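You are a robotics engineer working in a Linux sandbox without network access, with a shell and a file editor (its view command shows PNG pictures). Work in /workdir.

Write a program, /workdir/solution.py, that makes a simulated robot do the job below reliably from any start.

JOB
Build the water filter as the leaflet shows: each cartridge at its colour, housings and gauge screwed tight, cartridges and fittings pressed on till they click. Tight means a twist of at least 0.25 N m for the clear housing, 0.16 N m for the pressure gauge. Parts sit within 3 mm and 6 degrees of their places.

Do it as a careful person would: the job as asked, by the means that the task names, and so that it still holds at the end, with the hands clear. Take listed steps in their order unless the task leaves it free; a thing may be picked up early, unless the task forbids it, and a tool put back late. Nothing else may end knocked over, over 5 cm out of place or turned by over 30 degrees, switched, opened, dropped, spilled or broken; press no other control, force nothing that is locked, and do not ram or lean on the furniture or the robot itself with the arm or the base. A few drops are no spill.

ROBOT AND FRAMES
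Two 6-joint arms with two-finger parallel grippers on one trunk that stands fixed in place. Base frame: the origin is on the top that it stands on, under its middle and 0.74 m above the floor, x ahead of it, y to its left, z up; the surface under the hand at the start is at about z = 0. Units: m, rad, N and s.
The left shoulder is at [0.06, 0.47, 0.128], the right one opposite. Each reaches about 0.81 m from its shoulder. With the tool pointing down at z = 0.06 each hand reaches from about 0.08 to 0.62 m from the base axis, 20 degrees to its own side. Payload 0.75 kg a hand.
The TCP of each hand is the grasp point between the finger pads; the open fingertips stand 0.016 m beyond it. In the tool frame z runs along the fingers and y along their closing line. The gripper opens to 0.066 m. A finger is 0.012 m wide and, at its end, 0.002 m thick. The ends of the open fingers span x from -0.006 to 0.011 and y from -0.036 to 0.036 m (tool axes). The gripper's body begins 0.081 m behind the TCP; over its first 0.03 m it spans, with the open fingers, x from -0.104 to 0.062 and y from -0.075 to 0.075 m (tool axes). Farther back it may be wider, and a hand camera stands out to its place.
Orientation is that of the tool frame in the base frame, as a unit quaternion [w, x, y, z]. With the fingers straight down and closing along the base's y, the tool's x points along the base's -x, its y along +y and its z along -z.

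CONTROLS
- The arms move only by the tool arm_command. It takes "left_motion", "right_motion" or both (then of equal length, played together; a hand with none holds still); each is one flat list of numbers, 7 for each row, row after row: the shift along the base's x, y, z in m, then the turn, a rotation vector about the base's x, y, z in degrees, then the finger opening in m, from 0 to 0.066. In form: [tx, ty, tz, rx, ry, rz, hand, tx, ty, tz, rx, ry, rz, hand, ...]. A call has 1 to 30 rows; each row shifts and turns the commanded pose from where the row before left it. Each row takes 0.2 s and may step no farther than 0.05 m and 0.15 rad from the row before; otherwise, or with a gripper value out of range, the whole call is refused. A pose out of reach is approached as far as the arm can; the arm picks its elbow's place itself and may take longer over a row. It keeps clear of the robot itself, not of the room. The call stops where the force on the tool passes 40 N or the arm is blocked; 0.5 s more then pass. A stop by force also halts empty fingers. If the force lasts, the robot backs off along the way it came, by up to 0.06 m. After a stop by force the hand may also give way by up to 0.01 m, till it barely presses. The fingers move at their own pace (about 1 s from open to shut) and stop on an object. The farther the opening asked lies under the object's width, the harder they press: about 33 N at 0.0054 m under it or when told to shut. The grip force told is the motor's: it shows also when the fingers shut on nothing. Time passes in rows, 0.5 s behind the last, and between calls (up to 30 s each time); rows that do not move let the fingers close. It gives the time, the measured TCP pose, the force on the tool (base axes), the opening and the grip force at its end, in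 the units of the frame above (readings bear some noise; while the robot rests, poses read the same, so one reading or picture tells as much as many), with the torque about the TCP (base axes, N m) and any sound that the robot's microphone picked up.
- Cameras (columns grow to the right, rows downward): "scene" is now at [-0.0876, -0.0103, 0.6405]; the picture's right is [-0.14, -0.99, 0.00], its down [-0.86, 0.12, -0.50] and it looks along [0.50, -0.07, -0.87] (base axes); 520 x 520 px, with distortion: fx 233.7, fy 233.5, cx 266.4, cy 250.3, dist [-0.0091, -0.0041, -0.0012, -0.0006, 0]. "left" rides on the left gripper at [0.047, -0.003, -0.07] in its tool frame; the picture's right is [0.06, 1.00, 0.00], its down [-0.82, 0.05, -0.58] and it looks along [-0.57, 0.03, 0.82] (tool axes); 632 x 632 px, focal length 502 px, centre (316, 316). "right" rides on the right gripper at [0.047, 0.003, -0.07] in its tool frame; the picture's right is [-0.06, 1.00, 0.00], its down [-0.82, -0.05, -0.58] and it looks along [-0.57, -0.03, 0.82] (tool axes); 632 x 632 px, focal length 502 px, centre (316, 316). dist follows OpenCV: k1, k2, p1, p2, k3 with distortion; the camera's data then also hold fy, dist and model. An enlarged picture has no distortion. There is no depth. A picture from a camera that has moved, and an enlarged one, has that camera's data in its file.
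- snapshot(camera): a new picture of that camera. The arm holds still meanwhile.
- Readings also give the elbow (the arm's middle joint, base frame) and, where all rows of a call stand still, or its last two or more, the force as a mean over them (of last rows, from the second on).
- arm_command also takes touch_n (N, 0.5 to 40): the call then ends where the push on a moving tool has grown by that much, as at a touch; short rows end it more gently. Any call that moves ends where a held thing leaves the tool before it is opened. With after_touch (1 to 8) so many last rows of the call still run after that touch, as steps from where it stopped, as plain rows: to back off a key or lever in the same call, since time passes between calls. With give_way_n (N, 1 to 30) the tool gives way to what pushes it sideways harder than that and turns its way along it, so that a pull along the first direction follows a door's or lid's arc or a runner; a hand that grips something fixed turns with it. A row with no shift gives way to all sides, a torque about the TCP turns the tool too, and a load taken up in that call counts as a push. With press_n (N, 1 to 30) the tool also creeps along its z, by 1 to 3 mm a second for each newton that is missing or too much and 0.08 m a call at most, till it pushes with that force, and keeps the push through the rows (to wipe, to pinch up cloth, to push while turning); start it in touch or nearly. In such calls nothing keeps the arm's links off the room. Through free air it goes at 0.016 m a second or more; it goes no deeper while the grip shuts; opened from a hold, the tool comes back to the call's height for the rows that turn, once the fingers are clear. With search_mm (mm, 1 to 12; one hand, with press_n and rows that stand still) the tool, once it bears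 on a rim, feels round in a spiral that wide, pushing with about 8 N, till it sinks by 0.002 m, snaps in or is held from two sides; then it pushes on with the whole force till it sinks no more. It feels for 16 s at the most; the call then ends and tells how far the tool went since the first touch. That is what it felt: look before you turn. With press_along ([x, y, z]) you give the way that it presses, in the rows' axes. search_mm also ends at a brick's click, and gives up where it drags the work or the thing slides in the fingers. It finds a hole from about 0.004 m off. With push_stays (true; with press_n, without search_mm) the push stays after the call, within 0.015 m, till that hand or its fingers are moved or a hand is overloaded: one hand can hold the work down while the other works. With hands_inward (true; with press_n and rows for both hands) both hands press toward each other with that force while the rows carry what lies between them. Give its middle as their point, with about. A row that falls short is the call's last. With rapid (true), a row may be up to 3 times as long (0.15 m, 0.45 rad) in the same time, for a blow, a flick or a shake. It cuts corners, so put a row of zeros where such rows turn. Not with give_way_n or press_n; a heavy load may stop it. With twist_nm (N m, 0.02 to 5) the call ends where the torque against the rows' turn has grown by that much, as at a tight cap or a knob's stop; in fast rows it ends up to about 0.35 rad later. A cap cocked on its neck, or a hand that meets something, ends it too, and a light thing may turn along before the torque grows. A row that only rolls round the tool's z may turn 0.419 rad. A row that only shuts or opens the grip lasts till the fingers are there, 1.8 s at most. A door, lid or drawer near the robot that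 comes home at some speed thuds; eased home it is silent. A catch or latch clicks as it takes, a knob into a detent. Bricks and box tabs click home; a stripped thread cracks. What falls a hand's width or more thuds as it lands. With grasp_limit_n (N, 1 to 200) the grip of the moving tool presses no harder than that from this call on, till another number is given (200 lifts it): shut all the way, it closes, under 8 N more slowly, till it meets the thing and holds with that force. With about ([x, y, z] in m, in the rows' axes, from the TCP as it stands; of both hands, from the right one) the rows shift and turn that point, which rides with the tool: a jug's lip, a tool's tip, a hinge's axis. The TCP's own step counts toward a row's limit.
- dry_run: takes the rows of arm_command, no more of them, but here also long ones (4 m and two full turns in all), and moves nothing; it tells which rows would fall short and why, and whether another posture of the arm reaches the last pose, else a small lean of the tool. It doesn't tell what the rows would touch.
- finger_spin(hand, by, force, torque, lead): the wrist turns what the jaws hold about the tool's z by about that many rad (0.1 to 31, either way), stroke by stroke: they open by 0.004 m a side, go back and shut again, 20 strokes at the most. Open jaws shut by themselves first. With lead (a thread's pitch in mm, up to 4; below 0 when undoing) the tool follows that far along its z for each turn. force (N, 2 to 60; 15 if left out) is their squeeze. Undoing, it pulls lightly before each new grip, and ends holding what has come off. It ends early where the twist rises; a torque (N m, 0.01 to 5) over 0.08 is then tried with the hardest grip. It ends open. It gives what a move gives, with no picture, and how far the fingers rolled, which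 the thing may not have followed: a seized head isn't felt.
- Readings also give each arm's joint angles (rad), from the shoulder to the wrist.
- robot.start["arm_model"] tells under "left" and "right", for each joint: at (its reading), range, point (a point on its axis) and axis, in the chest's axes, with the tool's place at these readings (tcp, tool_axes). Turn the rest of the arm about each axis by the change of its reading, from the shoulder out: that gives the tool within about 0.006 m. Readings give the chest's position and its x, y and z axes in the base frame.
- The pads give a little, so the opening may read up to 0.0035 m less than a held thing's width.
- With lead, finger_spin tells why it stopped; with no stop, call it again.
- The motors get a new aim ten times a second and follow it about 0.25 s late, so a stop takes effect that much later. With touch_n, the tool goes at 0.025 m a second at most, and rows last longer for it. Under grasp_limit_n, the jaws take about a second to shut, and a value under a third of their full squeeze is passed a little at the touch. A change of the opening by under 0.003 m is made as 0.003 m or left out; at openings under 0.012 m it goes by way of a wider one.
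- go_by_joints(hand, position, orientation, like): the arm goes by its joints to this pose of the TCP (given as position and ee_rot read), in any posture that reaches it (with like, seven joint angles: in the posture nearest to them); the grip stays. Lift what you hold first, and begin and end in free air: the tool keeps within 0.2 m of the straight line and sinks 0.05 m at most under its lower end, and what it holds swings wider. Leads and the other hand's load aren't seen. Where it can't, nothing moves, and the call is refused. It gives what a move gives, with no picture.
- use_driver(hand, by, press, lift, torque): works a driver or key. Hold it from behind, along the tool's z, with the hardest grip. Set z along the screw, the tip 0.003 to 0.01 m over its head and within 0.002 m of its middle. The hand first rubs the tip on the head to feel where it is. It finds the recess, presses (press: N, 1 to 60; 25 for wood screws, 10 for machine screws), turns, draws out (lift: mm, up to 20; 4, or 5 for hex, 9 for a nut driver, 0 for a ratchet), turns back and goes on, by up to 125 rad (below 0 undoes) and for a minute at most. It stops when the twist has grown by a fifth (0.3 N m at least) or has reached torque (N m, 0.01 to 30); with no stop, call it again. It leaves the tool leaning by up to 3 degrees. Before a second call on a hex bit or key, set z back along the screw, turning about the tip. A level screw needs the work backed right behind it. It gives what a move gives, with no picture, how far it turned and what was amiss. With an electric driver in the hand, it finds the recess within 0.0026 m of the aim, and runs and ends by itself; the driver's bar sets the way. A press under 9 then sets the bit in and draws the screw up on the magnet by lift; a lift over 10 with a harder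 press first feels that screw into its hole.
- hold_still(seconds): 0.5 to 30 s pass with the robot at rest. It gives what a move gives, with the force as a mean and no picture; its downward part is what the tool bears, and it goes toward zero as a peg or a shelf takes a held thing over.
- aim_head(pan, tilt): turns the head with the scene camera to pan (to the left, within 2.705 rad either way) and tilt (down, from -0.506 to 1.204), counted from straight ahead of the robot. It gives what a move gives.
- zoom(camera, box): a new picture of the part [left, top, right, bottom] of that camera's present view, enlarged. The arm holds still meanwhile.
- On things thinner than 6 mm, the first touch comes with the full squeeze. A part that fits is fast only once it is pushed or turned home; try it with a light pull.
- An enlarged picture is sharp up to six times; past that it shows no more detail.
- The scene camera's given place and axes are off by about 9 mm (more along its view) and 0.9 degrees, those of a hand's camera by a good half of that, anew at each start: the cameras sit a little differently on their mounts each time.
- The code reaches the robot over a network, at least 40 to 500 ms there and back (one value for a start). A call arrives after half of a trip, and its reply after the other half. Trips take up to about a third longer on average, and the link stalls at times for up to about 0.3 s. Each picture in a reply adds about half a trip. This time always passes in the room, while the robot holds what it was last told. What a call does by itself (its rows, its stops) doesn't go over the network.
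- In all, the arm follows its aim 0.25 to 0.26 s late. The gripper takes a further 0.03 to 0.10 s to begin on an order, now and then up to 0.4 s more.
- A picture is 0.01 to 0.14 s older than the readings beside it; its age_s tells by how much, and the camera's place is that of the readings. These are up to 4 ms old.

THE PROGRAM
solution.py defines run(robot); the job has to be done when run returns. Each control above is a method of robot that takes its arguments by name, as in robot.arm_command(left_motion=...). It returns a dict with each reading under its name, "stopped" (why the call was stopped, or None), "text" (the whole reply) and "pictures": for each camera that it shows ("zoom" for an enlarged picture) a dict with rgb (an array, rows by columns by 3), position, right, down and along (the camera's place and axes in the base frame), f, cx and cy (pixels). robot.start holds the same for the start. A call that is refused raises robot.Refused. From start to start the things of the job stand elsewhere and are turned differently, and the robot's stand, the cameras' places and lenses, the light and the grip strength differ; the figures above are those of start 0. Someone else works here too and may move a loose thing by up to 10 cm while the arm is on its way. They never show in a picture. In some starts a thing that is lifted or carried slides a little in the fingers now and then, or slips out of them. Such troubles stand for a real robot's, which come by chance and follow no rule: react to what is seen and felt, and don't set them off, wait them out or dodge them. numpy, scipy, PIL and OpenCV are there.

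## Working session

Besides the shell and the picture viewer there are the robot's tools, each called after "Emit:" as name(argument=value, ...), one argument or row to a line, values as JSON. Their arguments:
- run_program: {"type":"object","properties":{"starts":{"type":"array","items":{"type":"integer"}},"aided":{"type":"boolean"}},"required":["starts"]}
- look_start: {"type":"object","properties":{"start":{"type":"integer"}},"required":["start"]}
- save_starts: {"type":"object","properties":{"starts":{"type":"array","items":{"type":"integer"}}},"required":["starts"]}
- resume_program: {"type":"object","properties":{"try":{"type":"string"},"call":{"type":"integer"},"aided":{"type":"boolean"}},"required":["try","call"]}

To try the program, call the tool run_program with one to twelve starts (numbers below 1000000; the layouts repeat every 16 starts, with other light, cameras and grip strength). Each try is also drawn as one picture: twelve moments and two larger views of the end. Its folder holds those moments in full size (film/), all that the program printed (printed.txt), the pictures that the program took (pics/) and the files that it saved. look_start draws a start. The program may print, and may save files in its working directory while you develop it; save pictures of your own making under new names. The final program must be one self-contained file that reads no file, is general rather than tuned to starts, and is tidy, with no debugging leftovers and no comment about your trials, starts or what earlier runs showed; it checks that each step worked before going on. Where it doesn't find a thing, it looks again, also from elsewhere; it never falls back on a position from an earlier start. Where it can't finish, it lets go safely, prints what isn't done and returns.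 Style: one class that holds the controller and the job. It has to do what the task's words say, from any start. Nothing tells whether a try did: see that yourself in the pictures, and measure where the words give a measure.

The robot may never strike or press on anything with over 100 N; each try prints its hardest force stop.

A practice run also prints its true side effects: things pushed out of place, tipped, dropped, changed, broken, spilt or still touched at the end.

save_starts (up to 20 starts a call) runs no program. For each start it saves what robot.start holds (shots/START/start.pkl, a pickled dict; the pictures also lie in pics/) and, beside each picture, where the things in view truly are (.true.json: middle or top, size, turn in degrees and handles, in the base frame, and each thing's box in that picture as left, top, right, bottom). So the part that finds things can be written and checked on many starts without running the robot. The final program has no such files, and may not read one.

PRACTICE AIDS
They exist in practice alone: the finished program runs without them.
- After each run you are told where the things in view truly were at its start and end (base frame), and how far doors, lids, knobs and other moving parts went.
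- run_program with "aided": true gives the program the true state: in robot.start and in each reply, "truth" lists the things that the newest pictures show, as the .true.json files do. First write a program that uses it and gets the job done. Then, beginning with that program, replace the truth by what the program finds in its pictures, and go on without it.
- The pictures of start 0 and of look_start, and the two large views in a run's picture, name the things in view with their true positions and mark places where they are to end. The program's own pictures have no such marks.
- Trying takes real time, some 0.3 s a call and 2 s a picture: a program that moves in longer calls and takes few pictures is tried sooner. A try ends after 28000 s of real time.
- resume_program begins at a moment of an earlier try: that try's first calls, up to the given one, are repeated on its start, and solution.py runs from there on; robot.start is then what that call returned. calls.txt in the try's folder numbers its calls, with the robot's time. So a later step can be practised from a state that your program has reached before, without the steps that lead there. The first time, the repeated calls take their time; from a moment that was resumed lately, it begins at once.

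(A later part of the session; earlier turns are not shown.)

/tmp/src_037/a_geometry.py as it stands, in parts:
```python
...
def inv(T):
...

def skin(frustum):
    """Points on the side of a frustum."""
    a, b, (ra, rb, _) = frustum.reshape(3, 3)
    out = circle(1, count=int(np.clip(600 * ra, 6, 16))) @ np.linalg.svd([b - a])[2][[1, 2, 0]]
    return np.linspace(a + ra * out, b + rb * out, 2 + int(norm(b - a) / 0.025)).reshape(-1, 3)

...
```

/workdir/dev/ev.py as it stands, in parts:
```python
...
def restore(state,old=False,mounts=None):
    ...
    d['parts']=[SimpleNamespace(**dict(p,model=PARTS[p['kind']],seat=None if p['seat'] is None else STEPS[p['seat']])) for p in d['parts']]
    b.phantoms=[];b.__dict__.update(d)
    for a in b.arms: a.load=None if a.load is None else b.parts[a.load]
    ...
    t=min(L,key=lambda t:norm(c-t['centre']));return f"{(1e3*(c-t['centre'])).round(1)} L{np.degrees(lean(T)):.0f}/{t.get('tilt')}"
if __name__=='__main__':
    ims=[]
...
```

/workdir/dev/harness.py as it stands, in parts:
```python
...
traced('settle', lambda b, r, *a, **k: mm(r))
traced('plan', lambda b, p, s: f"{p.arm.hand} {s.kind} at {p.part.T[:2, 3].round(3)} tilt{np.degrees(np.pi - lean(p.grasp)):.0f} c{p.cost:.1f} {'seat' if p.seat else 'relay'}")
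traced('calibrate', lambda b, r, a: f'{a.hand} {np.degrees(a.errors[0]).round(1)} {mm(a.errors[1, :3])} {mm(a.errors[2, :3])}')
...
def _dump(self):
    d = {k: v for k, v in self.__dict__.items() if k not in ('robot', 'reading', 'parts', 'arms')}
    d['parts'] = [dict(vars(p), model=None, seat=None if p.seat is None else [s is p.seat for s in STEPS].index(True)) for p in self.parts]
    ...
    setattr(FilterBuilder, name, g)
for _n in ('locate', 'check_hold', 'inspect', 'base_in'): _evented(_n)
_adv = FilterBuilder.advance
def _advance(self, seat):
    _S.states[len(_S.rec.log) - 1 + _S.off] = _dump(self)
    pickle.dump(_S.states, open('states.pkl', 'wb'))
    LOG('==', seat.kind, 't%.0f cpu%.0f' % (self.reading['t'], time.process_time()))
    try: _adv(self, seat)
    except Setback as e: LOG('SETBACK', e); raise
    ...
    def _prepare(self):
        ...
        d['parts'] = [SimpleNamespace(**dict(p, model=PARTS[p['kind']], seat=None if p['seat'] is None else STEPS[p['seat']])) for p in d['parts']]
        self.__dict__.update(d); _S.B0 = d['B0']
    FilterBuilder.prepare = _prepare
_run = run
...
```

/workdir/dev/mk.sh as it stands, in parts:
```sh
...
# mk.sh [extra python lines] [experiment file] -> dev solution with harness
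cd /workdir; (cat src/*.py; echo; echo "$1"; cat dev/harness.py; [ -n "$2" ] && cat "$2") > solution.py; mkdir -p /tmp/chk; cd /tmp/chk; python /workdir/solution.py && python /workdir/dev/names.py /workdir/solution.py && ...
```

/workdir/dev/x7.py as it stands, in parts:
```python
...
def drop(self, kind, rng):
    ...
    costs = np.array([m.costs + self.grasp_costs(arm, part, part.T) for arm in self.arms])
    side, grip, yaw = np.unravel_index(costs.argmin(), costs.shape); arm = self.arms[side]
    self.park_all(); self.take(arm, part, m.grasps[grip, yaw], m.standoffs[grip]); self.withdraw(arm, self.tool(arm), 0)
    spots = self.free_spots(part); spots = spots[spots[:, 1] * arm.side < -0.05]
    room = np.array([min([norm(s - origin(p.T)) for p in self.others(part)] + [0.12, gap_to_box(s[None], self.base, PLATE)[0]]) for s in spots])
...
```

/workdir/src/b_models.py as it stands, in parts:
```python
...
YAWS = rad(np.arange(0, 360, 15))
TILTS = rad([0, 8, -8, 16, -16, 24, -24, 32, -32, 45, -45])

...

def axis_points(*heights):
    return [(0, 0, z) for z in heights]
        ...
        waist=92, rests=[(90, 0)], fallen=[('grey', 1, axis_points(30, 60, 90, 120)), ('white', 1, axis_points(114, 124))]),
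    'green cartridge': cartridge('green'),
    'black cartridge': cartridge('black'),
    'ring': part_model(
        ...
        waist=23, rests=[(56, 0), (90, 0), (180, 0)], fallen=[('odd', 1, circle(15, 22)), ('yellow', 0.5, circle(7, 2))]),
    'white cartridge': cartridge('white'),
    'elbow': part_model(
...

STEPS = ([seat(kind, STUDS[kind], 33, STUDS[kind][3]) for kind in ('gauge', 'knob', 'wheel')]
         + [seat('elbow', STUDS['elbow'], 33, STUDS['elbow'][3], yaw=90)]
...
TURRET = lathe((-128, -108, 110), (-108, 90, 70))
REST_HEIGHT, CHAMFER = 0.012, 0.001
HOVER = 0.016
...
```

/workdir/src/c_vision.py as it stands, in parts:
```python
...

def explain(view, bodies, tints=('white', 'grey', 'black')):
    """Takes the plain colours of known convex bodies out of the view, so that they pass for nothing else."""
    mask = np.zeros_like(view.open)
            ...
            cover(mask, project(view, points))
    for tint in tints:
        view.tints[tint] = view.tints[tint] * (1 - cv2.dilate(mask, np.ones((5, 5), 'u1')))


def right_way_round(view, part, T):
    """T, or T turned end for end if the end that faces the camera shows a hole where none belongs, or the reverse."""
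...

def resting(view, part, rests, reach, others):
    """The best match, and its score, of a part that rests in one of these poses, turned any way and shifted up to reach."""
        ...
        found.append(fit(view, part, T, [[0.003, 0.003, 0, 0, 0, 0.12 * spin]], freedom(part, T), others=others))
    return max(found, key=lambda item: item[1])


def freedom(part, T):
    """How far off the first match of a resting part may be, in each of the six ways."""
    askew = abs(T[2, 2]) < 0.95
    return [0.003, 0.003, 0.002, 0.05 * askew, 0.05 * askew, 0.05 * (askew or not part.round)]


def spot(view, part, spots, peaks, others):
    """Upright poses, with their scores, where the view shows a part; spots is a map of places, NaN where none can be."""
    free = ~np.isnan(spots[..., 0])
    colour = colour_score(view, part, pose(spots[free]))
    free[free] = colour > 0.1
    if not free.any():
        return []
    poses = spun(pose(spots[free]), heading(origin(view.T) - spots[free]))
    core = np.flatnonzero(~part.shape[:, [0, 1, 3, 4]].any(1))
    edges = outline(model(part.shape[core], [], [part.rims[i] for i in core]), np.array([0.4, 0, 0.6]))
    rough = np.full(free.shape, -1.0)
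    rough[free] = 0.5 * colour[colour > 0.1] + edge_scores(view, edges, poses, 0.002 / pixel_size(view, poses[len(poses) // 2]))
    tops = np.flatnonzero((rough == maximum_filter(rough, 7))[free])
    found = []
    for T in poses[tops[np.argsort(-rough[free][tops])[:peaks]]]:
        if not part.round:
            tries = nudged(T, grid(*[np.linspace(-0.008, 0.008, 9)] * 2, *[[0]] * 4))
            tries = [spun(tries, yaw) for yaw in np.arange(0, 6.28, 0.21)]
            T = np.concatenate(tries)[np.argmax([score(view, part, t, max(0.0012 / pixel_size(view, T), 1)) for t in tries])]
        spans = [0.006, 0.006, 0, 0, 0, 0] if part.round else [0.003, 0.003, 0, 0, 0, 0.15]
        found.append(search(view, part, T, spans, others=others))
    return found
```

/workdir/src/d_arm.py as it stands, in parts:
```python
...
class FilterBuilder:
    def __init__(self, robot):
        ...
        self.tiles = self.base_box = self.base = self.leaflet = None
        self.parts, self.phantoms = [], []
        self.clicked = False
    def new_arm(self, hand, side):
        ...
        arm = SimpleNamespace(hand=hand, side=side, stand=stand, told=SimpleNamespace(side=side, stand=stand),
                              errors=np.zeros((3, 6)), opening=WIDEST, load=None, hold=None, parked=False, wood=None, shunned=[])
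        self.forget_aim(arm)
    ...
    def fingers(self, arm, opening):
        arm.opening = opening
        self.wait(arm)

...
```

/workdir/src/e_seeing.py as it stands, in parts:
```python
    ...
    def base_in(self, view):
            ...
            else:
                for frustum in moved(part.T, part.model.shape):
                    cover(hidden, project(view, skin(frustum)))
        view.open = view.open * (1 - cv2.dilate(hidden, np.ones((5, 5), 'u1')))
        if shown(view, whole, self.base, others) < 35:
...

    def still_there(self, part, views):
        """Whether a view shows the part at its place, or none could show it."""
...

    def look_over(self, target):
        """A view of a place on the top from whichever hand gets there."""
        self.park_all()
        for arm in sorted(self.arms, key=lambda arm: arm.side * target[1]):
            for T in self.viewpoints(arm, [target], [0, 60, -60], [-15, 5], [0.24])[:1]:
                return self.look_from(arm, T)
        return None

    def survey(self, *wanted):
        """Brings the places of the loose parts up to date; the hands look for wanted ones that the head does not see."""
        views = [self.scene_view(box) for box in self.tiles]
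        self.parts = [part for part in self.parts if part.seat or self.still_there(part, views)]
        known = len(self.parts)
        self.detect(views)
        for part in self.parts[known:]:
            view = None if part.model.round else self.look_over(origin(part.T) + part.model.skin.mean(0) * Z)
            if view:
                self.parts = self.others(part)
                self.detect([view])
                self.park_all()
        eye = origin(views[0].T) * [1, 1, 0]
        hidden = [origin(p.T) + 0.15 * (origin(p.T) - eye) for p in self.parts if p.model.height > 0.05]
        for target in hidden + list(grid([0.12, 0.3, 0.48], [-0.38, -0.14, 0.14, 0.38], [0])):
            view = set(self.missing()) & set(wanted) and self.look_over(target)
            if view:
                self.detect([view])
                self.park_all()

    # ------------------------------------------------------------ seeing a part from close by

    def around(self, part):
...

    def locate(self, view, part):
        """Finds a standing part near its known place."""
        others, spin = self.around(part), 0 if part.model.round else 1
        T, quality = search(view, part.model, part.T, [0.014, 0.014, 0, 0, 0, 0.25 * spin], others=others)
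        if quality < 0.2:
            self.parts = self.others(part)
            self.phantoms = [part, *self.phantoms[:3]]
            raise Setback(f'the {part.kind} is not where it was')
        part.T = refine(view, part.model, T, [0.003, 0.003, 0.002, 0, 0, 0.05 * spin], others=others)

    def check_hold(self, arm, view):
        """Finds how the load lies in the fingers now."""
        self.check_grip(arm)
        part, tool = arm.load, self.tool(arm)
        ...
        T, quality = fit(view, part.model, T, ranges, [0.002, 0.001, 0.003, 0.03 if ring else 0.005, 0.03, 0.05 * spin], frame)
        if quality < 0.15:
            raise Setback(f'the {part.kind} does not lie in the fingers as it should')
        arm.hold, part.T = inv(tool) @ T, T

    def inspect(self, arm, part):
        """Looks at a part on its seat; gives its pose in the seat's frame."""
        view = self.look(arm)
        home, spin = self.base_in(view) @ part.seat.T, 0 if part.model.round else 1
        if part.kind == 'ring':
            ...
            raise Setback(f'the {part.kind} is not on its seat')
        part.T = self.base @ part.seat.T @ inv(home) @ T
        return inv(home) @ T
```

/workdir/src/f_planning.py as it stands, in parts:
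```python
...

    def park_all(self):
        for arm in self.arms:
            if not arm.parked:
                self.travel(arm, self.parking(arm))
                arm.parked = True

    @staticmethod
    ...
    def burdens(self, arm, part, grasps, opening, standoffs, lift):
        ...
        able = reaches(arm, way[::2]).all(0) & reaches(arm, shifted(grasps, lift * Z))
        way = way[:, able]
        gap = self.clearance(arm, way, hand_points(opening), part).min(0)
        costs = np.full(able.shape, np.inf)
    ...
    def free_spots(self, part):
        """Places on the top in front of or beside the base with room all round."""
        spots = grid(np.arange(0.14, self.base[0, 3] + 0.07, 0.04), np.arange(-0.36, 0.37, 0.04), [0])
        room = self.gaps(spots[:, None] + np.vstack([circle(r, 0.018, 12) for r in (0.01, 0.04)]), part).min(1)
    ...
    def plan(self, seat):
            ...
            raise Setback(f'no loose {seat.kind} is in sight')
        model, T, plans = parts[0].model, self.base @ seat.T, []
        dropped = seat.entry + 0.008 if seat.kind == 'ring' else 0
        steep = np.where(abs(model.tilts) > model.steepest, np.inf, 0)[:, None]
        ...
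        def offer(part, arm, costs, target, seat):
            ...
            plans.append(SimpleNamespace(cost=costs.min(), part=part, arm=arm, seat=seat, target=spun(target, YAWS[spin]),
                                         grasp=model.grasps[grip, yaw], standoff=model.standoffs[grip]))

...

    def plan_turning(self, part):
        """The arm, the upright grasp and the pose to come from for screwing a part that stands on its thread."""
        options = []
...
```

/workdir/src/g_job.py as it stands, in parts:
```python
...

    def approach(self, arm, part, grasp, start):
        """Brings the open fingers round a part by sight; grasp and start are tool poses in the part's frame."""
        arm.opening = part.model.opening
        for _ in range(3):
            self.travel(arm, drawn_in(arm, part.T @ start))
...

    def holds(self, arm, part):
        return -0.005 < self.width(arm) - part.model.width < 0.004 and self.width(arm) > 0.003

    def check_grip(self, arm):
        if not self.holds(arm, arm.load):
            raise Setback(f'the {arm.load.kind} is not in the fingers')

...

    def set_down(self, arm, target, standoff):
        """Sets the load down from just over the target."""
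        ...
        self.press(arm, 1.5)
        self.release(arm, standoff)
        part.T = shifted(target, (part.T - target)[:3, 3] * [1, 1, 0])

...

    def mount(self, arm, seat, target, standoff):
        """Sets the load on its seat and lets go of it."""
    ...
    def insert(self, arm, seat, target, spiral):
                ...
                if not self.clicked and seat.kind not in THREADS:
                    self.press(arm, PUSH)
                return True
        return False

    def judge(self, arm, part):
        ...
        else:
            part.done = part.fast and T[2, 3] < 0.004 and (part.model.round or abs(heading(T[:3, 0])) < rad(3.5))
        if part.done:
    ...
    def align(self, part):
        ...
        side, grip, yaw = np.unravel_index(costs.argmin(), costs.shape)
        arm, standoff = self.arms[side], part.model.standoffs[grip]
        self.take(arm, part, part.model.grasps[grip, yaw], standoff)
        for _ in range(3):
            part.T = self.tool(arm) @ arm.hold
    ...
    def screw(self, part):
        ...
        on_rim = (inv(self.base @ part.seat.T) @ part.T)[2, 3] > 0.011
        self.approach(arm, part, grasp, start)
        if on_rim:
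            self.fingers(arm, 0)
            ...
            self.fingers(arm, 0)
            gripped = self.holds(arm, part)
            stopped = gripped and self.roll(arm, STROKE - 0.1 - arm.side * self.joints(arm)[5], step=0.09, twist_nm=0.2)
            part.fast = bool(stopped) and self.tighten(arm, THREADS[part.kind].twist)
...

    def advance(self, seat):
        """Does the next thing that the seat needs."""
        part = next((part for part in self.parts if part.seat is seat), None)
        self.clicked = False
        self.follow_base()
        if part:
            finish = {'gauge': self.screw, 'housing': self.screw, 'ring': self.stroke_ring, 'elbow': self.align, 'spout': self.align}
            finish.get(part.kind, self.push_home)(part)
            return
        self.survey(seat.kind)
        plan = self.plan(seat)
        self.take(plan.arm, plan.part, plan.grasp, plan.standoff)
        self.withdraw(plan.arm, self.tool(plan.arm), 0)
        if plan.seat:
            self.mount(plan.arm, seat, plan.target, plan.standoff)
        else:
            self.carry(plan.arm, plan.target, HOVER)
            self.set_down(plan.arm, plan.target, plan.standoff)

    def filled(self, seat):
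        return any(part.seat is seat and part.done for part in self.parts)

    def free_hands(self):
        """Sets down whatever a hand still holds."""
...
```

View /workdir/dev/a.png

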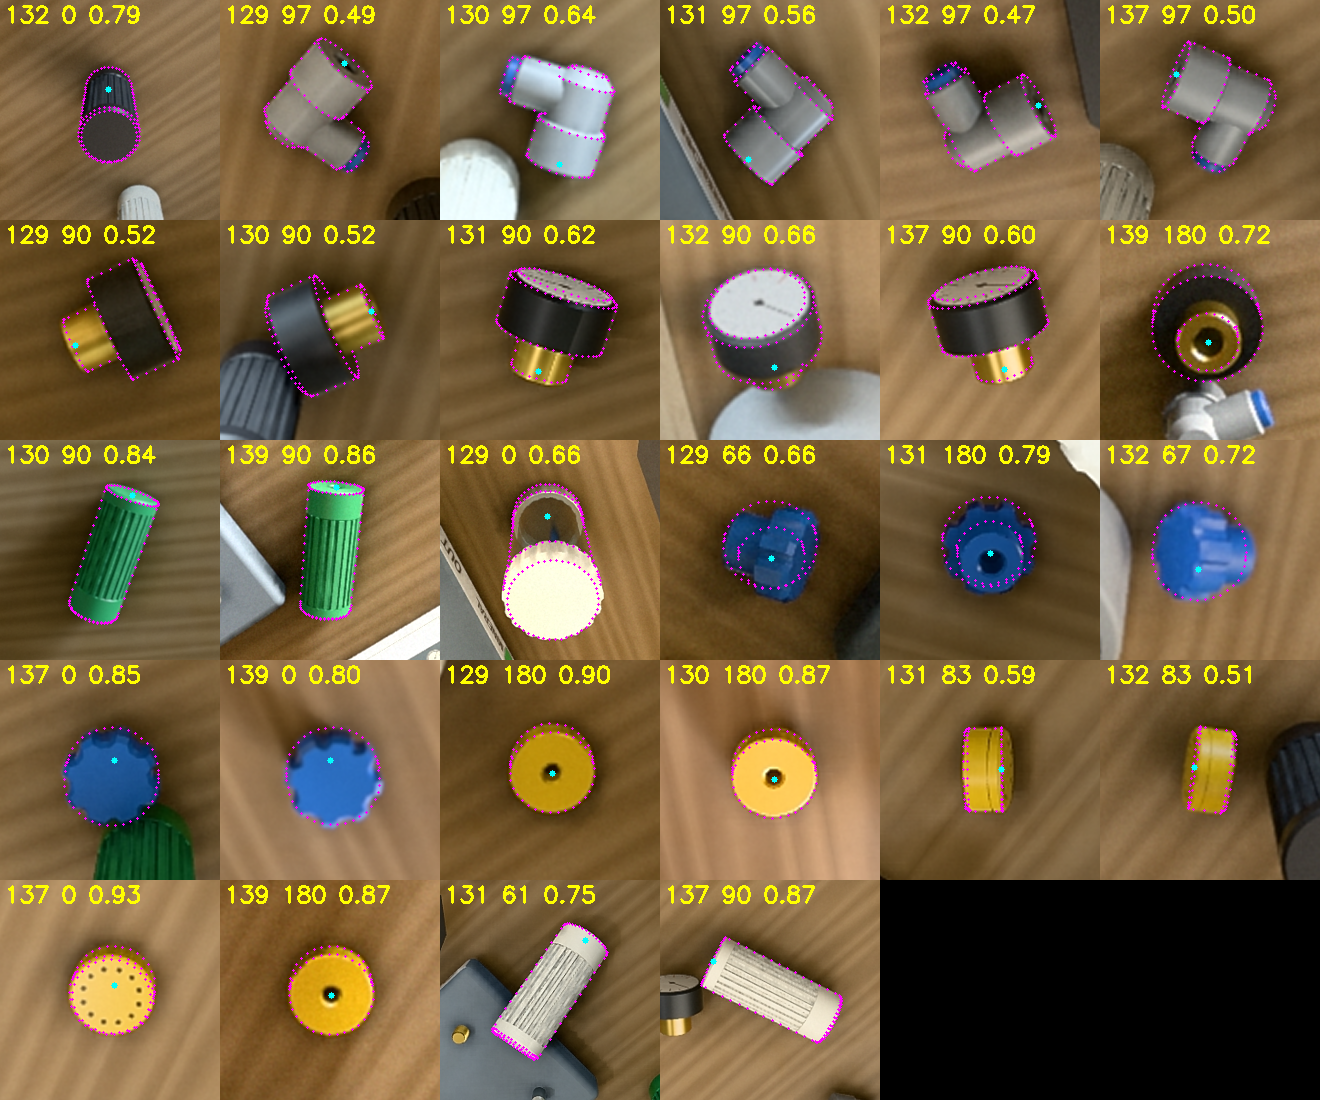

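```bash
cd /workdir; cat > /tmp/e4.py <<'E'
import sys;sys.path.insert(0,'/workdir/dev')
from edit import *
sub('src/c_vision.py',("def resting(view,",'''def silhouette(view, shape):
    mask = np.zeros_like(view.open)
    for frustum in shape:
        cover(mask, project(view, skin(frustum, 3)))
    return mask


def stands_out(view, part, T):
    """Up to 1: how much more the part's colour shows within its silhouette than close round it."""
    mask = silhouette(view, moved(T, part.shape))
    band = cv2.distanceTransform(1 - mask, cv2.DIST_L2, 3) < 0.003 / pixel_size(view, T)
    tint = view.tints[(part.fallen or part.marks)[0][0]]
    return cv2.mean(tint, mask * view.open)[0] - cv2.mean(tint, band * (1 - mask) * view.open)[0]


def resting(view,'''),
("""    return max(found, key=lambda item: item[1])


def freedom""","""    return max(found, key=lambda item: item[1] + stands_out(view, part, item[0]))


def freedom"""))
sub('src/a_geometry.py',("def skin(frustum):","def skin(frustum, density=1):"),("count=int(np.clip(600 * ra, 6, 16)))","count=density * int(np.clip(600 * ra, 6, 16)))"))
sub('src/e_seeing.py',("""                for frustum in moved(part.T, part.model.shape):
                    cover(hidden, project(view, skin(frustum)))
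""","""                hidden |= silhouette(view, moved(part.T, part.model.shape))
"""))
E
python /tmp/e4.py; cd dev; cat > t62.py <<'E'
from ev import *
import ev
data=pickle.load(open('/tmp/fallen.pkl','rb'));rng=np.random.default_rng(1);G=develop.__globals__;ff=G['fill_flutes']
for d in sorted(data,key=lambda d:d.kind):
    if sys.argv[1:] and d.kind not in sys.argv[1:]: continue
    b=restore(d.state);m=PARTS[d.kind];near=d.c*[1,1,0]+np.r_[rng.uniform(-.012,.012,2),0];oth=moved(b.base,BASE.shape)
    for f in ([ff,lambda *a:0] if d.kind=='knob' else [ff]):
        G['fill_flutes']=f;v=develop(d.view)
        R=[resting(v,m,[shifted(r,near)],.024,oth) for r in m.rests]
        print(d.run[-3:],d.kind[:7],d.t['tilt'],np.round([r[1] for r in R],2),np.round([stands_out(v,m,r[0]) for r in R],2),np.round([np.degrees(lean(r[0])) for r in R]))
E
python t62.py knob elbow gauge wheel
```

```text
129 elbow 97 [0.41 0.49 0.09] [0.6  0.85 0.49] [ 0. 96. 98.]
130 elbow 97 [0.37 0.63 0.05] [0.54 0.7  0.37] [ 0. 95. 97.]
131 elbow 97 [0.33 0.56 0.15] [0.52 0.87 0.56] [ 0. 97. 96.]
132 elbow 97 [0.4  0.17 0.48] [0.26 0.53 0.76] [ 0. 97. 96.]
137 elbow 97 [0.39 0.18 0.51] [0.61 0.47 0.88] [ 0. 98. 96.]
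129 gauge 90 [-0.06  0.3   0.54  0.05] [0.54 0.6  0.67 0.56] [  0.  55.  93. 180.]
130 gauge 90 [-0.17  0.2   0.52  0.03] [0.47 0.49 0.6  0.44] [  0.  55.  88. 180.]
131 gauge 90 [-0.11  0.39  0.61  0.14] [0.54 0.72 0.79 0.36] [  0.  58.  94. 180.]
132 gauge 90 [0.51 0.52 0.66 0.27] [0.27 0.46 0.53 0.58] [  0.  56.  89. 180.]
137 gauge 90 [-0.08  0.22  0.6   0.12] [0.45 0.61 0.7  0.53] [  0.  56.  93. 180.]
139 gauge 180 [0.19 0.27 0.18 0.72] [0.4  0.19 0.2  0.44] [  0.  56.  92. 180.]
129 knob 66 [0.71 0.62 0.45 0.4 ] [0.72 0.8  0.81 0.66] [  0.  67.  90. 180.]
129 knob 66 [0.63 0.51 0.46 0.29] [0.74 0.75 0.81 0.64] [  0.  66.  89. 180.]
131 knob 180 [0.8  0.53 0.35 0.58] [0.77 0.75 0.68 0.82] [  0.  65.  90. 180.]
131 knob 180 [0.68 0.46 0.27 0.69] [0.77 0.75 0.65 0.83] [  0.  67.  89. 180.]
132 knob 67 [0.6  0.77 0.65 0.3 ] [0.73 0.76 0.8  0.52] [  0.  67.  87. 180.]
132 knob 67 [0.54 0.64 0.58 0.23] [0.74 0.77 0.79 0.45] [  0.  67.  88. 180.]
137 knob 0 [0.85 0.44 0.38 0.53] [0.87 0.8  0.68 0.88] [  0.  65.  89. 180.]
137 knob 0 [0.6  0.33 0.37 0.39] [0.87 0.82 0.75 0.82] [  0.  66.  88. 180.]
139 knob 0 [0.8  0.62 0.4  0.58] [0.84 0.81 0.67 0.84] [  0.  64.  89. 180.]
139 knob 0 [0.61 0.51 0.43 0.44] [0.82 0.77 0.68 0.79] [  0.  64.  88. 180.]
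129 wheel 180 [0.88 0.43 0.9 ] [0.77 0.54 0.79] [  0.  93. 180.]
130 wheel 180 [0.87 0.54 0.87] [0.82 0.61 0.84] [  0.  93. 180.]
131 wheel 83 [0.46 0.57 0.37] [0.59 0.66 0.65] [  0.  88. 180.]
132 wheel 83 [0.23 0.5  0.19] [0.44 0.49 0.34] [  0.  90. 180.]
137 wheel 0 [0.93 0.4  0.87] [0.88 0.52 0.87] [  0.  91. 180.]
139 wheel 180 [0.86 0.41 0.87] [0.82 0.58 0.81] [  0.  92. 180.]
```

```bash
cd /workdir/dev; cat > t63.py <<'E'
from ev import *
data=pickle.load(open('/tmp/fallen.pkl','rb'));rng=np.random.default_rng(1)
def face(view,part,T):
    eye = place(inv(T), origin(view.T))[0]
    if abs(eye[2] - part.height / 2) < part.height / 2 + 0.4 * norm(eye): return '-'
    rings = np.array([circle(radius, part.height * (eye[2] > 0), 24) for radius in (0.0015, 0.0075)])
    c, seen = pick(view, blur(view.rgb,1), project(view, place(T, rings)));c=np.log(c.sum(-1)+15.)
    return '%s%.2f/%.2f'%('T' if eye[2]>0 else 'F',np.median(c[1])-np.median(c[0]),c[1].std())+('' if seen.all() else '!')
if __name__=='__main__':
  for d in sorted(data,key=lambda d:d.kind):
    if d.kind not in('knob','wheel'): continue
    b=restore(d.state);m=PARTS[d.kind];near=d.c*[1,1,0]+np.r_[rng.uniform(-.012,.012,2),0];oth=moved(b.base,BASE.shape);v=develop(d.view)
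    R=[resting(v,m,[shifted(r,near)],.024,oth) for r in m.rests]
    print(d.run[-3:],d.kind[:7],d.t['tilt'],[face(v,m,r[0]) for r in R])
  for run in '037_start113 037_start115 037_start122 037_start125 038_start129 038_start130 038_start131 038_start132 038_start137 038_start139'.split():
    o=[]
    for name,s,b,arm,v,part in replay(run,['knob','wheel','white cartridge','black cartridge','green cartridge'],names=('locate',)):
        apply(name,b,arm,v,part);o.append(part.kind[:2]+face(v,part.model,part.T))
    print(run,*o)
E
python t63.py
```

```text
129 knob 66 ['T0.27/0.21', 'T0.02/0.19', '-', 'F0.03/0.21']
131 knob 180 ['T0.58/0.27', 'T0.05/0.17', '-', 'F1.24/0.03']
132 knob 67 ['T-0.13/0.16', 'T-0.07/0.18', 'T-0.12/0.13', 'F-0.15/0.15']
137 knob 0 ['T-0.01/0.06', 'T-0.02/0.04', '-', 'F-0.00/0.08']
139 knob 0 ['T-0.00/0.02', 'T0.01/0.21', '-', 'F0.00/0.02']
129 wheel 180 ['T1.04/0.01', '-', 'F1.17/0.01']
130 wheel 180 ['T1.13/0.01', 'F-0.01/0.25', 'F1.23/0.01']
131 wheel 83 ['T-0.16/0.29', '-', 'F-0.16/0.26']
132 wheel 83 ['T-0.00/0.35', '-', 'F-0.02/0.34']
137 wheel 0 ['T0.00/0.02', '-', 'F0.00/0.02']
139 wheel 180 ['T1.29/0.05', '-', 'F1.37/0.05']
037_start113 knT-0.00/0.03 whT0.00/0.03 whT0.00/0.01 blT-0.03/0.07 grT-0.05/0.04 grT0.03/0.08
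037_start115 knT0.00/0.02 whT-0.01/0.03 whT-0.01/0.01 blT0.01/0.07 grT-0.03/0.02 grT0.00/0.03
037_start122 knT0.00/0.11 whT0.00/0.02 whT0.01/0.02 blT-0.02/0.29 grT-0.01/0.02
037_start125 knT-0.01/0.09 whT-0.00/0.01 whT0.02/0.06 blT0.01/0.05 grT0.00/0.01 grT0.02/0.09
038_start129 knT0.02/0.04 whT-0.01/0.01
038_start130 whT-0.02/0.14 grT-0.00/0.02
038_start131 knT0.00/0.02 whT-0.03/0.05 whT-0.01/0.02
038_start132 knT0.02/0.03 whT-0.00/0.02 blT-0.05/0.11
038_start137 knT0.03/0.10 whT0.01/0.02 whT0.02/0.02
038_start139 knT-0.00/0.01 whT-0.00/0.07 grT-0.01/0.02
```

```bash
cd /workdir; cat > /tmp/e5.py <<'E'
import sys;sys.path.insert(0,'/workdir/dev')
from edit import *
V='src/c_vision.py';S='src/e_seeing.py';P='src/f_planning.py';J='src/g_job.py'
redef(V,'right_way_round','''
def read_end(view, part, T):
    """Looks at the end of a bored part that faces the camera. Gives T, turned end for end if a hole shows
    where none belongs or the reverse, and how uneven that end looks."""
    eye = place(inv(T), origin(view.T))[0]
    rings = np.array([circle(radius, part.height * (eye[2] > 0), 24) for radius in (0.0015, 0.0075)])
    colours, seen = pick(view, blur(view.rgb, 1), project(view, place(T, rings)))
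    if not (part.bored and seen.all()) or abs(eye[2] - part.height / 2) < part.height / 2 + 0.35 * norm(eye):
        return T, 0
    middle, face = np.log(colours.sum(-1) + 15.0)
    right = (np.median(face) - np.median(middle) > 0.3) == (eye[2] < 0)
    return T if right else T @ pose(part.height * Z, about(Y, np.pi)), face.std()
''')
redef(V,'resting','''
def freedom(part, T):
    """How far off the first match of a resting part may be, in each of the six ways."""
    askew = abs(T[2, 2]) < 0.95
    return [0.003, 0.003, 0.002, 0.05 * askew, 0.05 * askew, 0.05 * (askew or not part.round)]


def settle_in(view, part, rest, reach, others):
    """The best match, and its score, of a part that rests like this, but turned any way and shifted by up to reach."""
    spreads, middle = freedom(part, rest), pose(place(rest, part.skin).mean(0))
    shifts = grid(*[np.linspace(-reach, reach, 13)] * 2, [0])
    yaws = np.arange(0, 2 * np.pi, 0.009 / np.ptp(part.skin, axis=0).max()) if spreads[5] else [0]
    tries = [shifted(nudged(rest, [0, 0, 0, 0, 0, yaw], middle), shifts) for yaw in yaws]
    scores = [score(view, part, poses, max(reach / 12 / pixel_size(view, rest), 1)) for poses in tries]
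    return fit(view, part, np.concatenate(tries)[np.argmax(scores)], [[0.003, 0.003, 0, 0, 0, 3 * spreads[5]]], spreads, others=others)


def resting(view, part, rests, others):
    """The best match, and its score, of a part that lies near one of these resting poses."""
    found = []
    for rest in rests:
        T, quality = settle_in(view, part, rest, 0.024, others)
        T, uneven = read_end(view, part, T)
        found.append((quality + stands_out(view, part, T) - 2 * max(uneven - 0.05, 0) * (abs(T[2, 2]) > 0.95), T, quality))
    return max(found, key=lambda item: item[0])[1:]
''')
s=open('/workdir/'+V).read();i=s.rindex('def freedom(part, T)');j=s.index('def spot(view')
open('/workdir/'+V,'w').write(s[:i]+s[j:])
sub(V,("""    found = []
    for T in poses[tops[np.argsort(-rough[free][tops])[:peaks]]]:
        if not part.round:
            tries = nudged(T, grid(*[np.linspace(-0.008, 0.008, 9)] * 2, *[[0]] * 4))
            tries = [spun(tries, yaw) for yaw in np.arange(0, 6.28, 0.21)]
            T = np.concatenate(tries)[np.argmax([score(view, part, t, max(0.0012 / pixel_size(view, T), 1)) for t in tries])]
        spans = [0.006, 0.006, 0, 0, 0, 0] if part.round else [0.003, 0.003, 0, 0, 0, 0.15]
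        found.append(search(view, part, T, spans, others=others))
    return found
""","""    found = []
    for T in poses[tops[np.argsort(-rough[free][tops])[:peaks]]]:
        if not part.round:
            tries = nudged(T, grid(*[np.linspace(-0.008, 0.008, 9)] * 2, *[[0]] * 4))
            tries = [spun(tries, yaw) for yaw in np.arange(0, 6.28, 0.21)]
            T = np.concatenate(tries)[np.argmax([score(view, part, t, max(0.0012 / pixel_size(view, T), 1)) for t in tries])]
        spans = [0.006, 0.006, 0, 0, 0, 0] if part.round else [0.003, 0.003, 0, 0, 0, 0.15]
        found.append(search(view, part, T, spans, others=others))
    return found


def oddities(view, spots, backdrop):
    \"\"\"The places on a map of spots, likeliest first, that show something other than wood and other than a backdrop does.\"\"\"
    odd = view.tints['odd'] * (ramp(abs(view.shade - develop(backdrop).shade).max(-1), 0.08, 0.2) if backdrop else view.open)
    values, seen = pick(view, blur(odd, 0.007 * view.f / view.T[2, 3]), project(view, spots + 0.014 * Z))
    values = values * seen
    peaks = (values == maximum_filter(values, 11)) & (values > 0.2)
    return sorted(zip(values[peaks], spots[peaks]), key=lambda item: -item[0])
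"""),
('''def explain(view, bodies, tints=('white', 'grey', 'black')):
    """Takes the plain colours of known''','''def explain(view, bodies, tints=()):
    """Takes these colours, or else all, of known'''),("    for tint in tints:\n","    for tint in tints or list(view.tints):\n"))
sub('src/d_arm.py',("self.parts, self.phantoms = [], []","self.parts, self.last_places, self.backdrops = [], [], []"),
("load=None, hold=None, parked=False, wood=None, shunned=[])","parked=False, wood=None, shunned=[],\n                              load=None, grip=None, hold=None, source=None)"))
redef(S,'detect','''
    def lose(self, part):
        """Forgets a part, to be looked for anew."""
        self.parts = self.others(part)
        self.last_places = [origin(part.T) * [1, 1, 0], *self.last_places[:1]]

    def explained(self, view, plate=('white', 'grey')):
        """A copy of a view without the colours of the known parts, and without these colours of the base."""
        view = SimpleNamespace(**{**vars(view), 'tints': dict(view.tints)})
        explain(view, [place(self.base, grid([-0.07, 0.07], [-0.19, 0.19], [0, 0.033])), *map(skin, moved(self.base, BASE.shape))], plate)
        explain(view, map(skin, np.vstack([MAST[:2], self.shapes()])))
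        return view

    def detect(self, views):
        """Adds the missing parts that these views show standing on the top; gives them."""
        views, known = [self.explained(view) for view in views], len(self.parts)
        spots = np.where((self.gaps(SPOTS + 0.02 * Z) > 0.008) & (SPOTS[..., 1] > self.base[1, 3] - BENCH), 1, np.nan)[..., None] * SPOTS
        for kind in self.missing():
            found = [item for view in views for item in spot(view, PARTS[kind], spots + REST_HEIGHT * Z * (kind == 'ring'), 5, self.shapes())]
            for T, quality in sorted(found, key=lambda item: -item[1]):
                if quality > 0.3 and kind in self.missing() and all(norm((T - p.T)[:2, 3]) > 0.025 for p in self.parts):
                    self.parts.append(new_part(kind, T))
                    for view in views:
                        explain(view, map(skin, moved(T, PARTS[kind].shape)))
        return self.parts[known:]

    def suspects(self, views, backdrops):
        """The likeliest places where these views show a thing that is not accounted for."""
        spots = SPOTS + 2 * PLATE[2] * Z * (gap_to_box(SPOTS + 0.01 * Z, self.base, PLATE) < 0)[..., None]
        found = [item for view, backdrop in zip(views, backdrops)
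                 for item in oddities(self.explained(view, ['grey' if backdrop else 'odd']), spots, backdrop)
                 if self.gaps(item[1] + 0.03 * Z) > 0 and (backdrop or item[1][1] > self.base[1, 3] - BENCH)]
        return [near for _, near in sorted(found, key=lambda item: -item[0])[:4]]

    def identify(self, view, near):
        """Adds the missing part that a hand's view shows near this place: standing, fallen or on its seat."""
        found, edge = [], gap_to_box(near * [1, 1, 0] + PLATE[2] * Z, self.base, PLATE)[0]
        view = self.explained(view, ['wood'])
        for kind in self.missing():
            part = new_part(kind, pose(near))
            floors = itertools.compress([0, 2 * PLATE[2], REST_HEIGHT], [edge > -0.016, edge < 0.02, edge > 0 and kind == 'ring'])
            rests = [shifted(rest, [*near[:2], floor]) for floor in floors for rest in part.model.rests[:None if self.backdrops else 1]]
            part.T, quality = resting(view, part.model, rests, self.around(part))
            found.append((quality, part))
            for seat in STEPS:
                part = new_part(kind, self.base @ seat.T, seat)
                if seat.kind == kind and not self.occupant(seat) and norm(origin(part.T)[:2] - near[:2]) < 0.04:
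                    found.append((self.view_seat(view, part) + 0.1, part))
        quality, part = max(found, key=lambda item: item[0], default=(0, None))
        if quality > 0.4:
            self.parts.append(part)

    def examine(self, near, doubtful=None):
        """Looks for the missing parts at and round a place; a doubtful part there must show itself anew."""
        view = self.look_over(near + (doubtful.model.height / 2 if doubtful else 0.01) * Z)
        if view:
            self.parts = self.others(doubtful)
            self.identify(view, near)
        if view and self.missing():
            standing = self.detect([view])
            self.parts = self.others(*standing)
            for other in [origin(part.T) for part in standing] + self.suspects([view], [None]):
                self.identify(view, other)
''')
redef(S,'look_over','''
    def look_over(self, target):
        """A view of a place from whichever hand gets there."""
        for arm in sorted(self.arms, key=lambda arm: arm.side * target[1]):
            for T in self.viewpoints(arm, [target], [0, 60, -60], [-15, 5, 25], [0.24, 0.2])[:2]:
                with suppress(Setback):
                    self.park(self.arms[arm.side < 0])
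                    return self.look_from(arm, T)
        return None
''')
redef(S,'survey','''
    def survey(self, *wanted):
        """Brings the places of the loose parts up to date. The hands check what the head has newly found,
        and search the whole top for a wanted part that it does not see."""
        views = [self.scene_view(box) for box in self.tiles]
        for part in self.parts:
            if not part.seat and not self.still_there(part, views):
                self.lose(part)
        for part in self.detect(views) if self.missing() else []:
            if self.backdrops or not part.model.round:
                self.examine(place(part.T, part.model.skin).mean(0) * [1, 1, 0], part)
        for near in self.suspects(views, self.backdrops) + self.last_places if self.missing() else []:
            if self.missing():
                self.examine(near)
        eye = origin(views[0].T) * [1, 1, 0]
        hidden = [(origin(p.T) + 0.15 * (origin(p.T) - eye)) * [1, 1, 0] for p in self.parts if p.model.height > 0.05]
        for near in hidden + list(grid([0.12, 0.3, 0.48], [-0.42, -0.14, 0.14, 0.42], [0])):
            if set(self.missing()) & set(wanted):
                self.examine(near)
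        self.backdrops = self.backdrops or [view.plain for view in views]
        self.park_all()
''')
redef(S,'locate','''
    def locate(self, view, part):
        """Finds a part near its known place."""
        others, spreads = self.around(part), freedom(part.model, part.T)
        T, quality = search(view, part.model, part.T, [0.014, 0.014, 0, 0, 0, 5 * spreads[5]], others=others)
        if quality < 0.2:
            self.lose(part)
            raise Setback(f'the {part.kind} is not where it was')
        T = refine(view, part.model, T, spreads, others=others)
        part.T, _ = read_end(view, part.model, T)
        if part.T is not T:
            raise Setback(f'the {part.kind} lies the other way round')
''')
sub(S,('''    def inspect(self, arm, part):
        """Looks at a part on its seat; gives its pose in the seat's frame."""
        view = self.look(arm)
''','''    def view_seat(self, view, part):
        """Finds how a part sits on its seat; tells how well the view shows it there."""
'''),("""        if quality < 0.15:
            self.parts = self.others(part)
            raise Setback(f'the {part.kind} is not on its seat')
        part.T = self.base @ part.seat.T @ inv(home) @ T
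        return inv(home) @ T
""","""        part.T = self.base @ part.seat.T @ inv(home) @ T
        return quality

    def inspect(self, arm, part):
        \"\"\"Looks at a part on its seat, from above if need be; gives its pose in the seat's frame.\"\"\"
        if self.view_seat(self.look(arm), part) < 0.2:
            view = self.look_over(origin(part.T) + part.model.height / 2 * Z)
            if not view or self.view_seat(view, part) < 0.15:
                if not part.fast:
                    self.lose(part)
                    raise Setback(f'the {part.kind} is not on its seat')
                part.T = self.base @ part.seat.T
        return inv(self.base @ part.seat.T) @ part.T
"""),("    def still_there(","""    def occupant(self, seat):
        return next((part for part in self.parts if part.seat is seat), None)

    def still_there("""))
sub('src/b_models.py',("STEPS = (","""def new_part(kind, T, seat=None):
    return SimpleNamespace(kind=kind, model=PARTS[kind], T=T, seat=seat, pushes=0, fast=False, done=False)


STEPS = ("""),("REST_HEIGHT, CHAMFER","""SPOTS = grid(np.arange(-0.03, 0.7, 0.005), np.arange(-0.56, 0.56, 0.005), [0]).reshape(146, -1, 3)
BENCH = 0.52
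REST_HEIGHT, CHAMFER"""),("TILTS = rad([0, 8,","RIGHTING_TILTS = rad([0, 15, -15, 30, -30, 38, -38, 45, -45, 52])\nTILTS = rad([0, 8,"),
("def axis_points(","""def grip_of(part, index, yaw):
    return SimpleNamespace(T=part.grasps[index, yaw], width=part.width, opening=part.opening, standoff=part.standoffs[index])


def fallen_grips(part, T):
    \"\"\"Grips from above of a fallen part by its waist, across or along its axis, with the fingertips clear of the floor.\"\"\"
    waist, points = place(T, part.waist * Z)[0], place(T, part.skin)
    body = points[abs(part.skin[:, 2] - part.waist) < 0.026] - waist
    for yaw, tilt in grid(YAWS if T[2, 2] < -0.9 else heading(T[:3, 2]) + YAWS[::6], RIGHTING_TILTS):
        tool = tool_pose(waist, yaw, tilt)
        low, high = np.quantile(body @ tool[:3, 1], [0, 1])
        width, opening = high - low, min(high - low + 0.016, WIDEST)
        tool = tool @ pose([-PAD, (low + high) / 2, 0.009 - TIP])
        tool = inv(T) @ shifted(tool, max(points[:, 2].min() + 0.003 - place(tool, hand_points(width)[:-len(PALM)])[:, 2].min(), 0) * Z)
        probes = np.vstack([hand_points(width + 0.004, 9), *[hand_points(opening, 9) - back * Z for back in (0.015, 0.03, 0.045)]])
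        if width < WIDEST - 0.008 and gap_to_shape(place(tool, probes), part.shape).min() > 0:
            standoff = max(TIP + 0.022 - place(inv(tool), part.skin)[:, 2].min(), 0.05)
            yield SimpleNamespace(T=tool, width=width, opening=opening, standoff=standoff, tilt=tilt)


def axis_points("""))
sub(P,("""    def park_all(self):
        for arm in self.arms:
            if not arm.parked:
                self.travel(arm, self.parking(arm))
                arm.parked = True
""","""    def park(self, arm):
        if not arm.parked:
            self.travel(arm, self.parking(arm))
            arm.parked = True

    def park_all(self):
        for arm in self.arms:
            self.park(arm)
"""),("""        way = way[:, able]
""","""        palm = place(grasps[able], PALM)
        able[able] = np.minimum(palm[..., 2], gap_to_box(palm, self.base, PLATE)).min(-1) > 0.006
        way = way[:, able]
"""),("np.arange(-0.36, 0.37, 0.04)","np.arange(-0.44, 0.45, 0.04)"),
("""        model, T, plans = parts[0].model, self.base @ seat.T, []
""","""        if all(lean(part.T) > rad(15) for part in parts):
            return self.plan_righting(parts[0])
        parts = [part for part in parts if lean(part.T) <= rad(15)]
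        model, T, plans = parts[0].model, self.base @ seat.T, []
"""),("grasp=model.grasps[grip, yaw], standoff=model.standoffs[grip]))","grip=grip_of(model, grip, yaw)))"),
("    def plan_turning(",'''    def plan_righting(self, part):
        """The best carry that stands a fallen part up, or else lays it so that the next carry can."""
        model, grips, options = part.model, list(fallen_grips(part.model, part.T)), []
        tipping = 0.55 * np.arctan(2 * model.shape[0, 6] / model.height)
        for arm, grip in itertools.product(self.arms, grips):
            taking = self.burdens(arm, part, (part.T @ grip.T)[None, None], grip.opening, np.array([grip.standoff]), 0.02).item()
            for tilt in RIGHTING_TILTS if np.isfinite(taking) else []:
                T = tool_pose(0 * Z, 0, tilt) @ inv(grip.T)
                T = shifted(T, -np.r_[place(T, model.waist * Z)[0, :2], place(T, model.skin)[:, 2].min()])
                miss = abs(lean(T) - lean(model.rests))
                if miss[0] < tipping or miss.min() < rad(10):
                    outlook = 4 * miss[0] / tipping if miss[0] < tipping else 14 + 20 * (T[2, 2] < -0.9) + 10 * miss.min()
                    options.append((taking + outlook + tilt ** 2 + grip.tilt ** 2, arm, grip, T))
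        spots = self.free_spots(part)
        frames = spun(pose(spots)[:, None], YAWS)
        standoffs, tilted = np.full(len(spots), 0.06), backed(tool_pose(0.015 * Z, 0, rad(45)), 0.007)
        onward = np.min([self.burdens(arm, part, frames @ tilted, WIDEST, standoffs, 0.02) for arm in self.arms], 0).clip(None, 20)
        best = SimpleNamespace(cost=np.inf)
        for bound, arm, grip, T in sorted(options, key=lambda option: option[0]):
            if bound > best.cost - 2:
                break
            costs = bound + self.burdens(arm, part, frames @ T @ grip.T, grip.opening, standoffs, 0.03)
            costs += 3 * norm(spots - origin(part.T), axis=1)[:, None]
            if lean(T) > tipping:
                costs += np.roll(onward, -round(heading(-T[:3, 2]) / YAWS[1]), 1)
            if costs.min(initial=np.inf) < best.cost:
                best = SimpleNamespace(cost=costs.min(), part=part, arm=arm, seat=None, grip=grip,
                                       target=frames[np.unravel_index(costs.argmin(), costs.shape)] @ T)
        if np.isinf(best.cost):
            raise Setback(f'no hand can pick up the fallen {part.kind}')
        return best

    def plan_turning('''),
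('"""The arm, the upright grasp and the pose to come from','"""The arm, the upright grasp and the pose to come from'))
sub(J,('''    def approach(self, arm, part, grasp, start):''','''    def approach(self, arm, part, grasp, start, opening):'''),
("        arm.opening = part.model.opening\n        for _ in range(3):","        arm.opening = opening\n        for _ in range(3):"),
("""    def holds(self, arm, part):
        return -0.005 < self.width(arm) - part.model.width < 0.004""","""    def holds(self, arm, width):
        return -0.005 < self.width(arm) - width < 0.004"""),("self.holds(arm, arm.load):\n            raise","self.holds(arm, arm.grip.width):\n            raise"),
("self.approach(arm, part, grasp, start)\n","self.approach(arm, part, grasp, start, part.model.opening)\n"),
("self.holds(arm, part)\n","self.holds(arm, part.model.width)\n"),
("def mount(self, arm, seat, target, standoff):","def mount(self, arm, seat, target):"),
("""                self.release(arm, standoff)
                self.judge""","""                self.release(arm)
                self.judge"""),
("""        arm, standoff = self.arms[side], part.model.standoffs[grip]
        self.take(arm, part, part.model.grasps[grip, yaw], standoff)
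""","""        arm = self.arms[side]
        self.take(arm, part, grip_of(part.model, grip, yaw))
"""),("""        self.press(arm, PUSH)
        self.release(arm, standoff)
""","""        self.press(arm, PUSH)
        part.pushes += 1
        self.release(arm)
"""),("""        self.press(arm, PUSH)
        self.withdraw(arm, goal, 0.05)
""","""        self.press(arm, PUSH)
        part.pushes += 1
        self.withdraw(arm, goal, 0.05)
"""),("part.done = part.fast and T[2, 3] < 0.004 and (part.model.round or abs(heading(T[:3, 0])) < rad(3.5))",
"""part.fast |= part.pushes > 2 and T[2, 3] < 0.003
            part.done = part.fast and T[2, 3] < 0.004 and (part.model.round or abs(heading(T[:3, 0])) < rad(3.5))"""))
redef(J,'take','''
    def take(self, arm, part, grip):
        self.approach(arm, part, grip.T, backed(grip.T, grip.standoff), grip.opening)
        self.fingers(arm, 0)
        arm.load, arm.grip, arm.source, arm.hold = part, grip, part.T, inv(self.tool(arm)) @ part.T
        arm.hold[1, 3] = inv(grip.T)[1, 3]
        self.check_grip(arm)
''')
redef(J,'release','''
    def release(self, arm):
        part, grasp = arm.load, self.tool(arm)
        part.T, arm.load = grasp @ arm.hold, None
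        self.fingers(arm, arm.grip.opening)
        self.withdraw(arm, grasp, arm.grip.standoff)
''')
redef(J,'set_down','''
    def set_down(self, arm, target):
        """Sets the load down from over the target."""
        part = arm.load
        self.lower(arm, target, 0.005, aside=0.004, upright=0.002)
        self.press(arm, 1.5)
        self.release(arm)
        part.T = shifted(target, (part.T - target)[:3, 3] * [1, 1, 0])

    def lay_down(self, arm, target):
        """Lifts the load, turns it as the target has it and leaves it there, to be looked for anew."""
        part, lift = arm.load, 0.025 + 0.3 * arm.load.model.height
        self.withdraw(arm, self.tool(arm), lift)
        self.travel(arm, drawn_in(arm, shifted(target, lift * Z) @ inv(arm.hold)))
        self.set_down(arm, target)
        self.lose(part)
''')
redef(J,'advance','''
    def advance(self, seat):
        """Does the next thing that the seat needs."""
        self.clicked = False
        self.follow_base()
        if not self.occupant(seat):
            self.survey(seat.kind)
        part = self.occupant(seat)
        if part:
            finish = {'gauge': self.screw, 'housing': self.screw, 'ring': self.stroke_ring, 'elbow': self.align, 'spout': self.align}
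            finish.get(part.kind, self.push_home)(part)
            return
        plan = self.plan(seat)
        self.take(plan.arm, plan.part, plan.grip)
        if lean(plan.part.T) > rad(15):
            self.lay_down(plan.arm, plan.target)
            return
        self.withdraw(plan.arm, self.tool(plan.arm), 0)
        if plan.seat:
            self.mount(plan.arm, seat, plan.target)
        else:
            self.carry(plan.arm, plan.target, HOVER)
            self.set_down(plan.arm, plan.target)
''')
redef(J,'free_hands','''
    def free_hands(self):
        """Puts back whatever a hand still holds."""
        for arm in self.arms:
            part = arm.load
            if part and not part.seat and self.width(arm) > 0.003:
                self.lay_down(arm, arm.source)
            elif part:
                self.release(arm)
                if not part.seat:
                    self.lose(part)
''')
E
python /tmp/e5.py; python - <<'E'
import sys;sys.path.insert(0,'/workdir/dev')
from edit import *
sub('dev/harness.py',("np.degrees(np.pi - lean(p.grasp))","np.degrees(np.pi - lean(p.part.T @ p.grip.T))"),("""{'seat' if p.seat else 'relay'}")""","""{'seat' if p.seat else f'relay{p.target[:2, 3].round(2)} L{np.degrees(lean(p.part.T)):.0f}>{np.degrees(lean(p.target)):.0f} t{np.degrees(np.pi - lean(p.target @ p.grip.T)):.0f}'}")
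_ex = FilterBuilder.examine
def _examine(self, near, doubtful=None):
    old = list(self.parts); _ex(self, near, doubtful)
    LOG('  examine', near[:2].round(2), doubtful.kind if doubtful else '', [p.kind + ' ' + terr(self, p) + ' seat' * bool(p.seat) for p in self.parts if not any(p is o for o in old)])
FilterBuilder.examine = _examine"""),
("('robot', 'reading', 'parts', 'arms')}","('robot', 'reading', 'parts', 'arms', 'backdrops')}\n    d['backdrops'] = []"),
("_S.B0 = d['B0']\n","_S.B0 = d['B0']; self.backdrops = pickle.load(open(f'/workdir/runs/{RESUME[0]}/backdrops.pkl', 'rb'))\n"),
("    pickle.dump(_S.states, open('states.pkl', 'wb'))\n","    pickle.dump(_S.states, open('states.pkl', 'wb'))\n    if len(_S.states) == 1: pickle.dump(self.backdrops, open('backdrops.pkl', 'wb'))\n"),
("for _n in ('locate', 'check_hold', 'inspect', 'base_in')","for _n in ('locate', 'check_hold', 'inspect', 'base_in', 'identify')"))
sub('dev/ev.py',("b.phantoms=[];","b.last_places=[];b.backdrops=[];"))
E
dev/mk.sh
```

```text
1865 /workdir/solution.py
```

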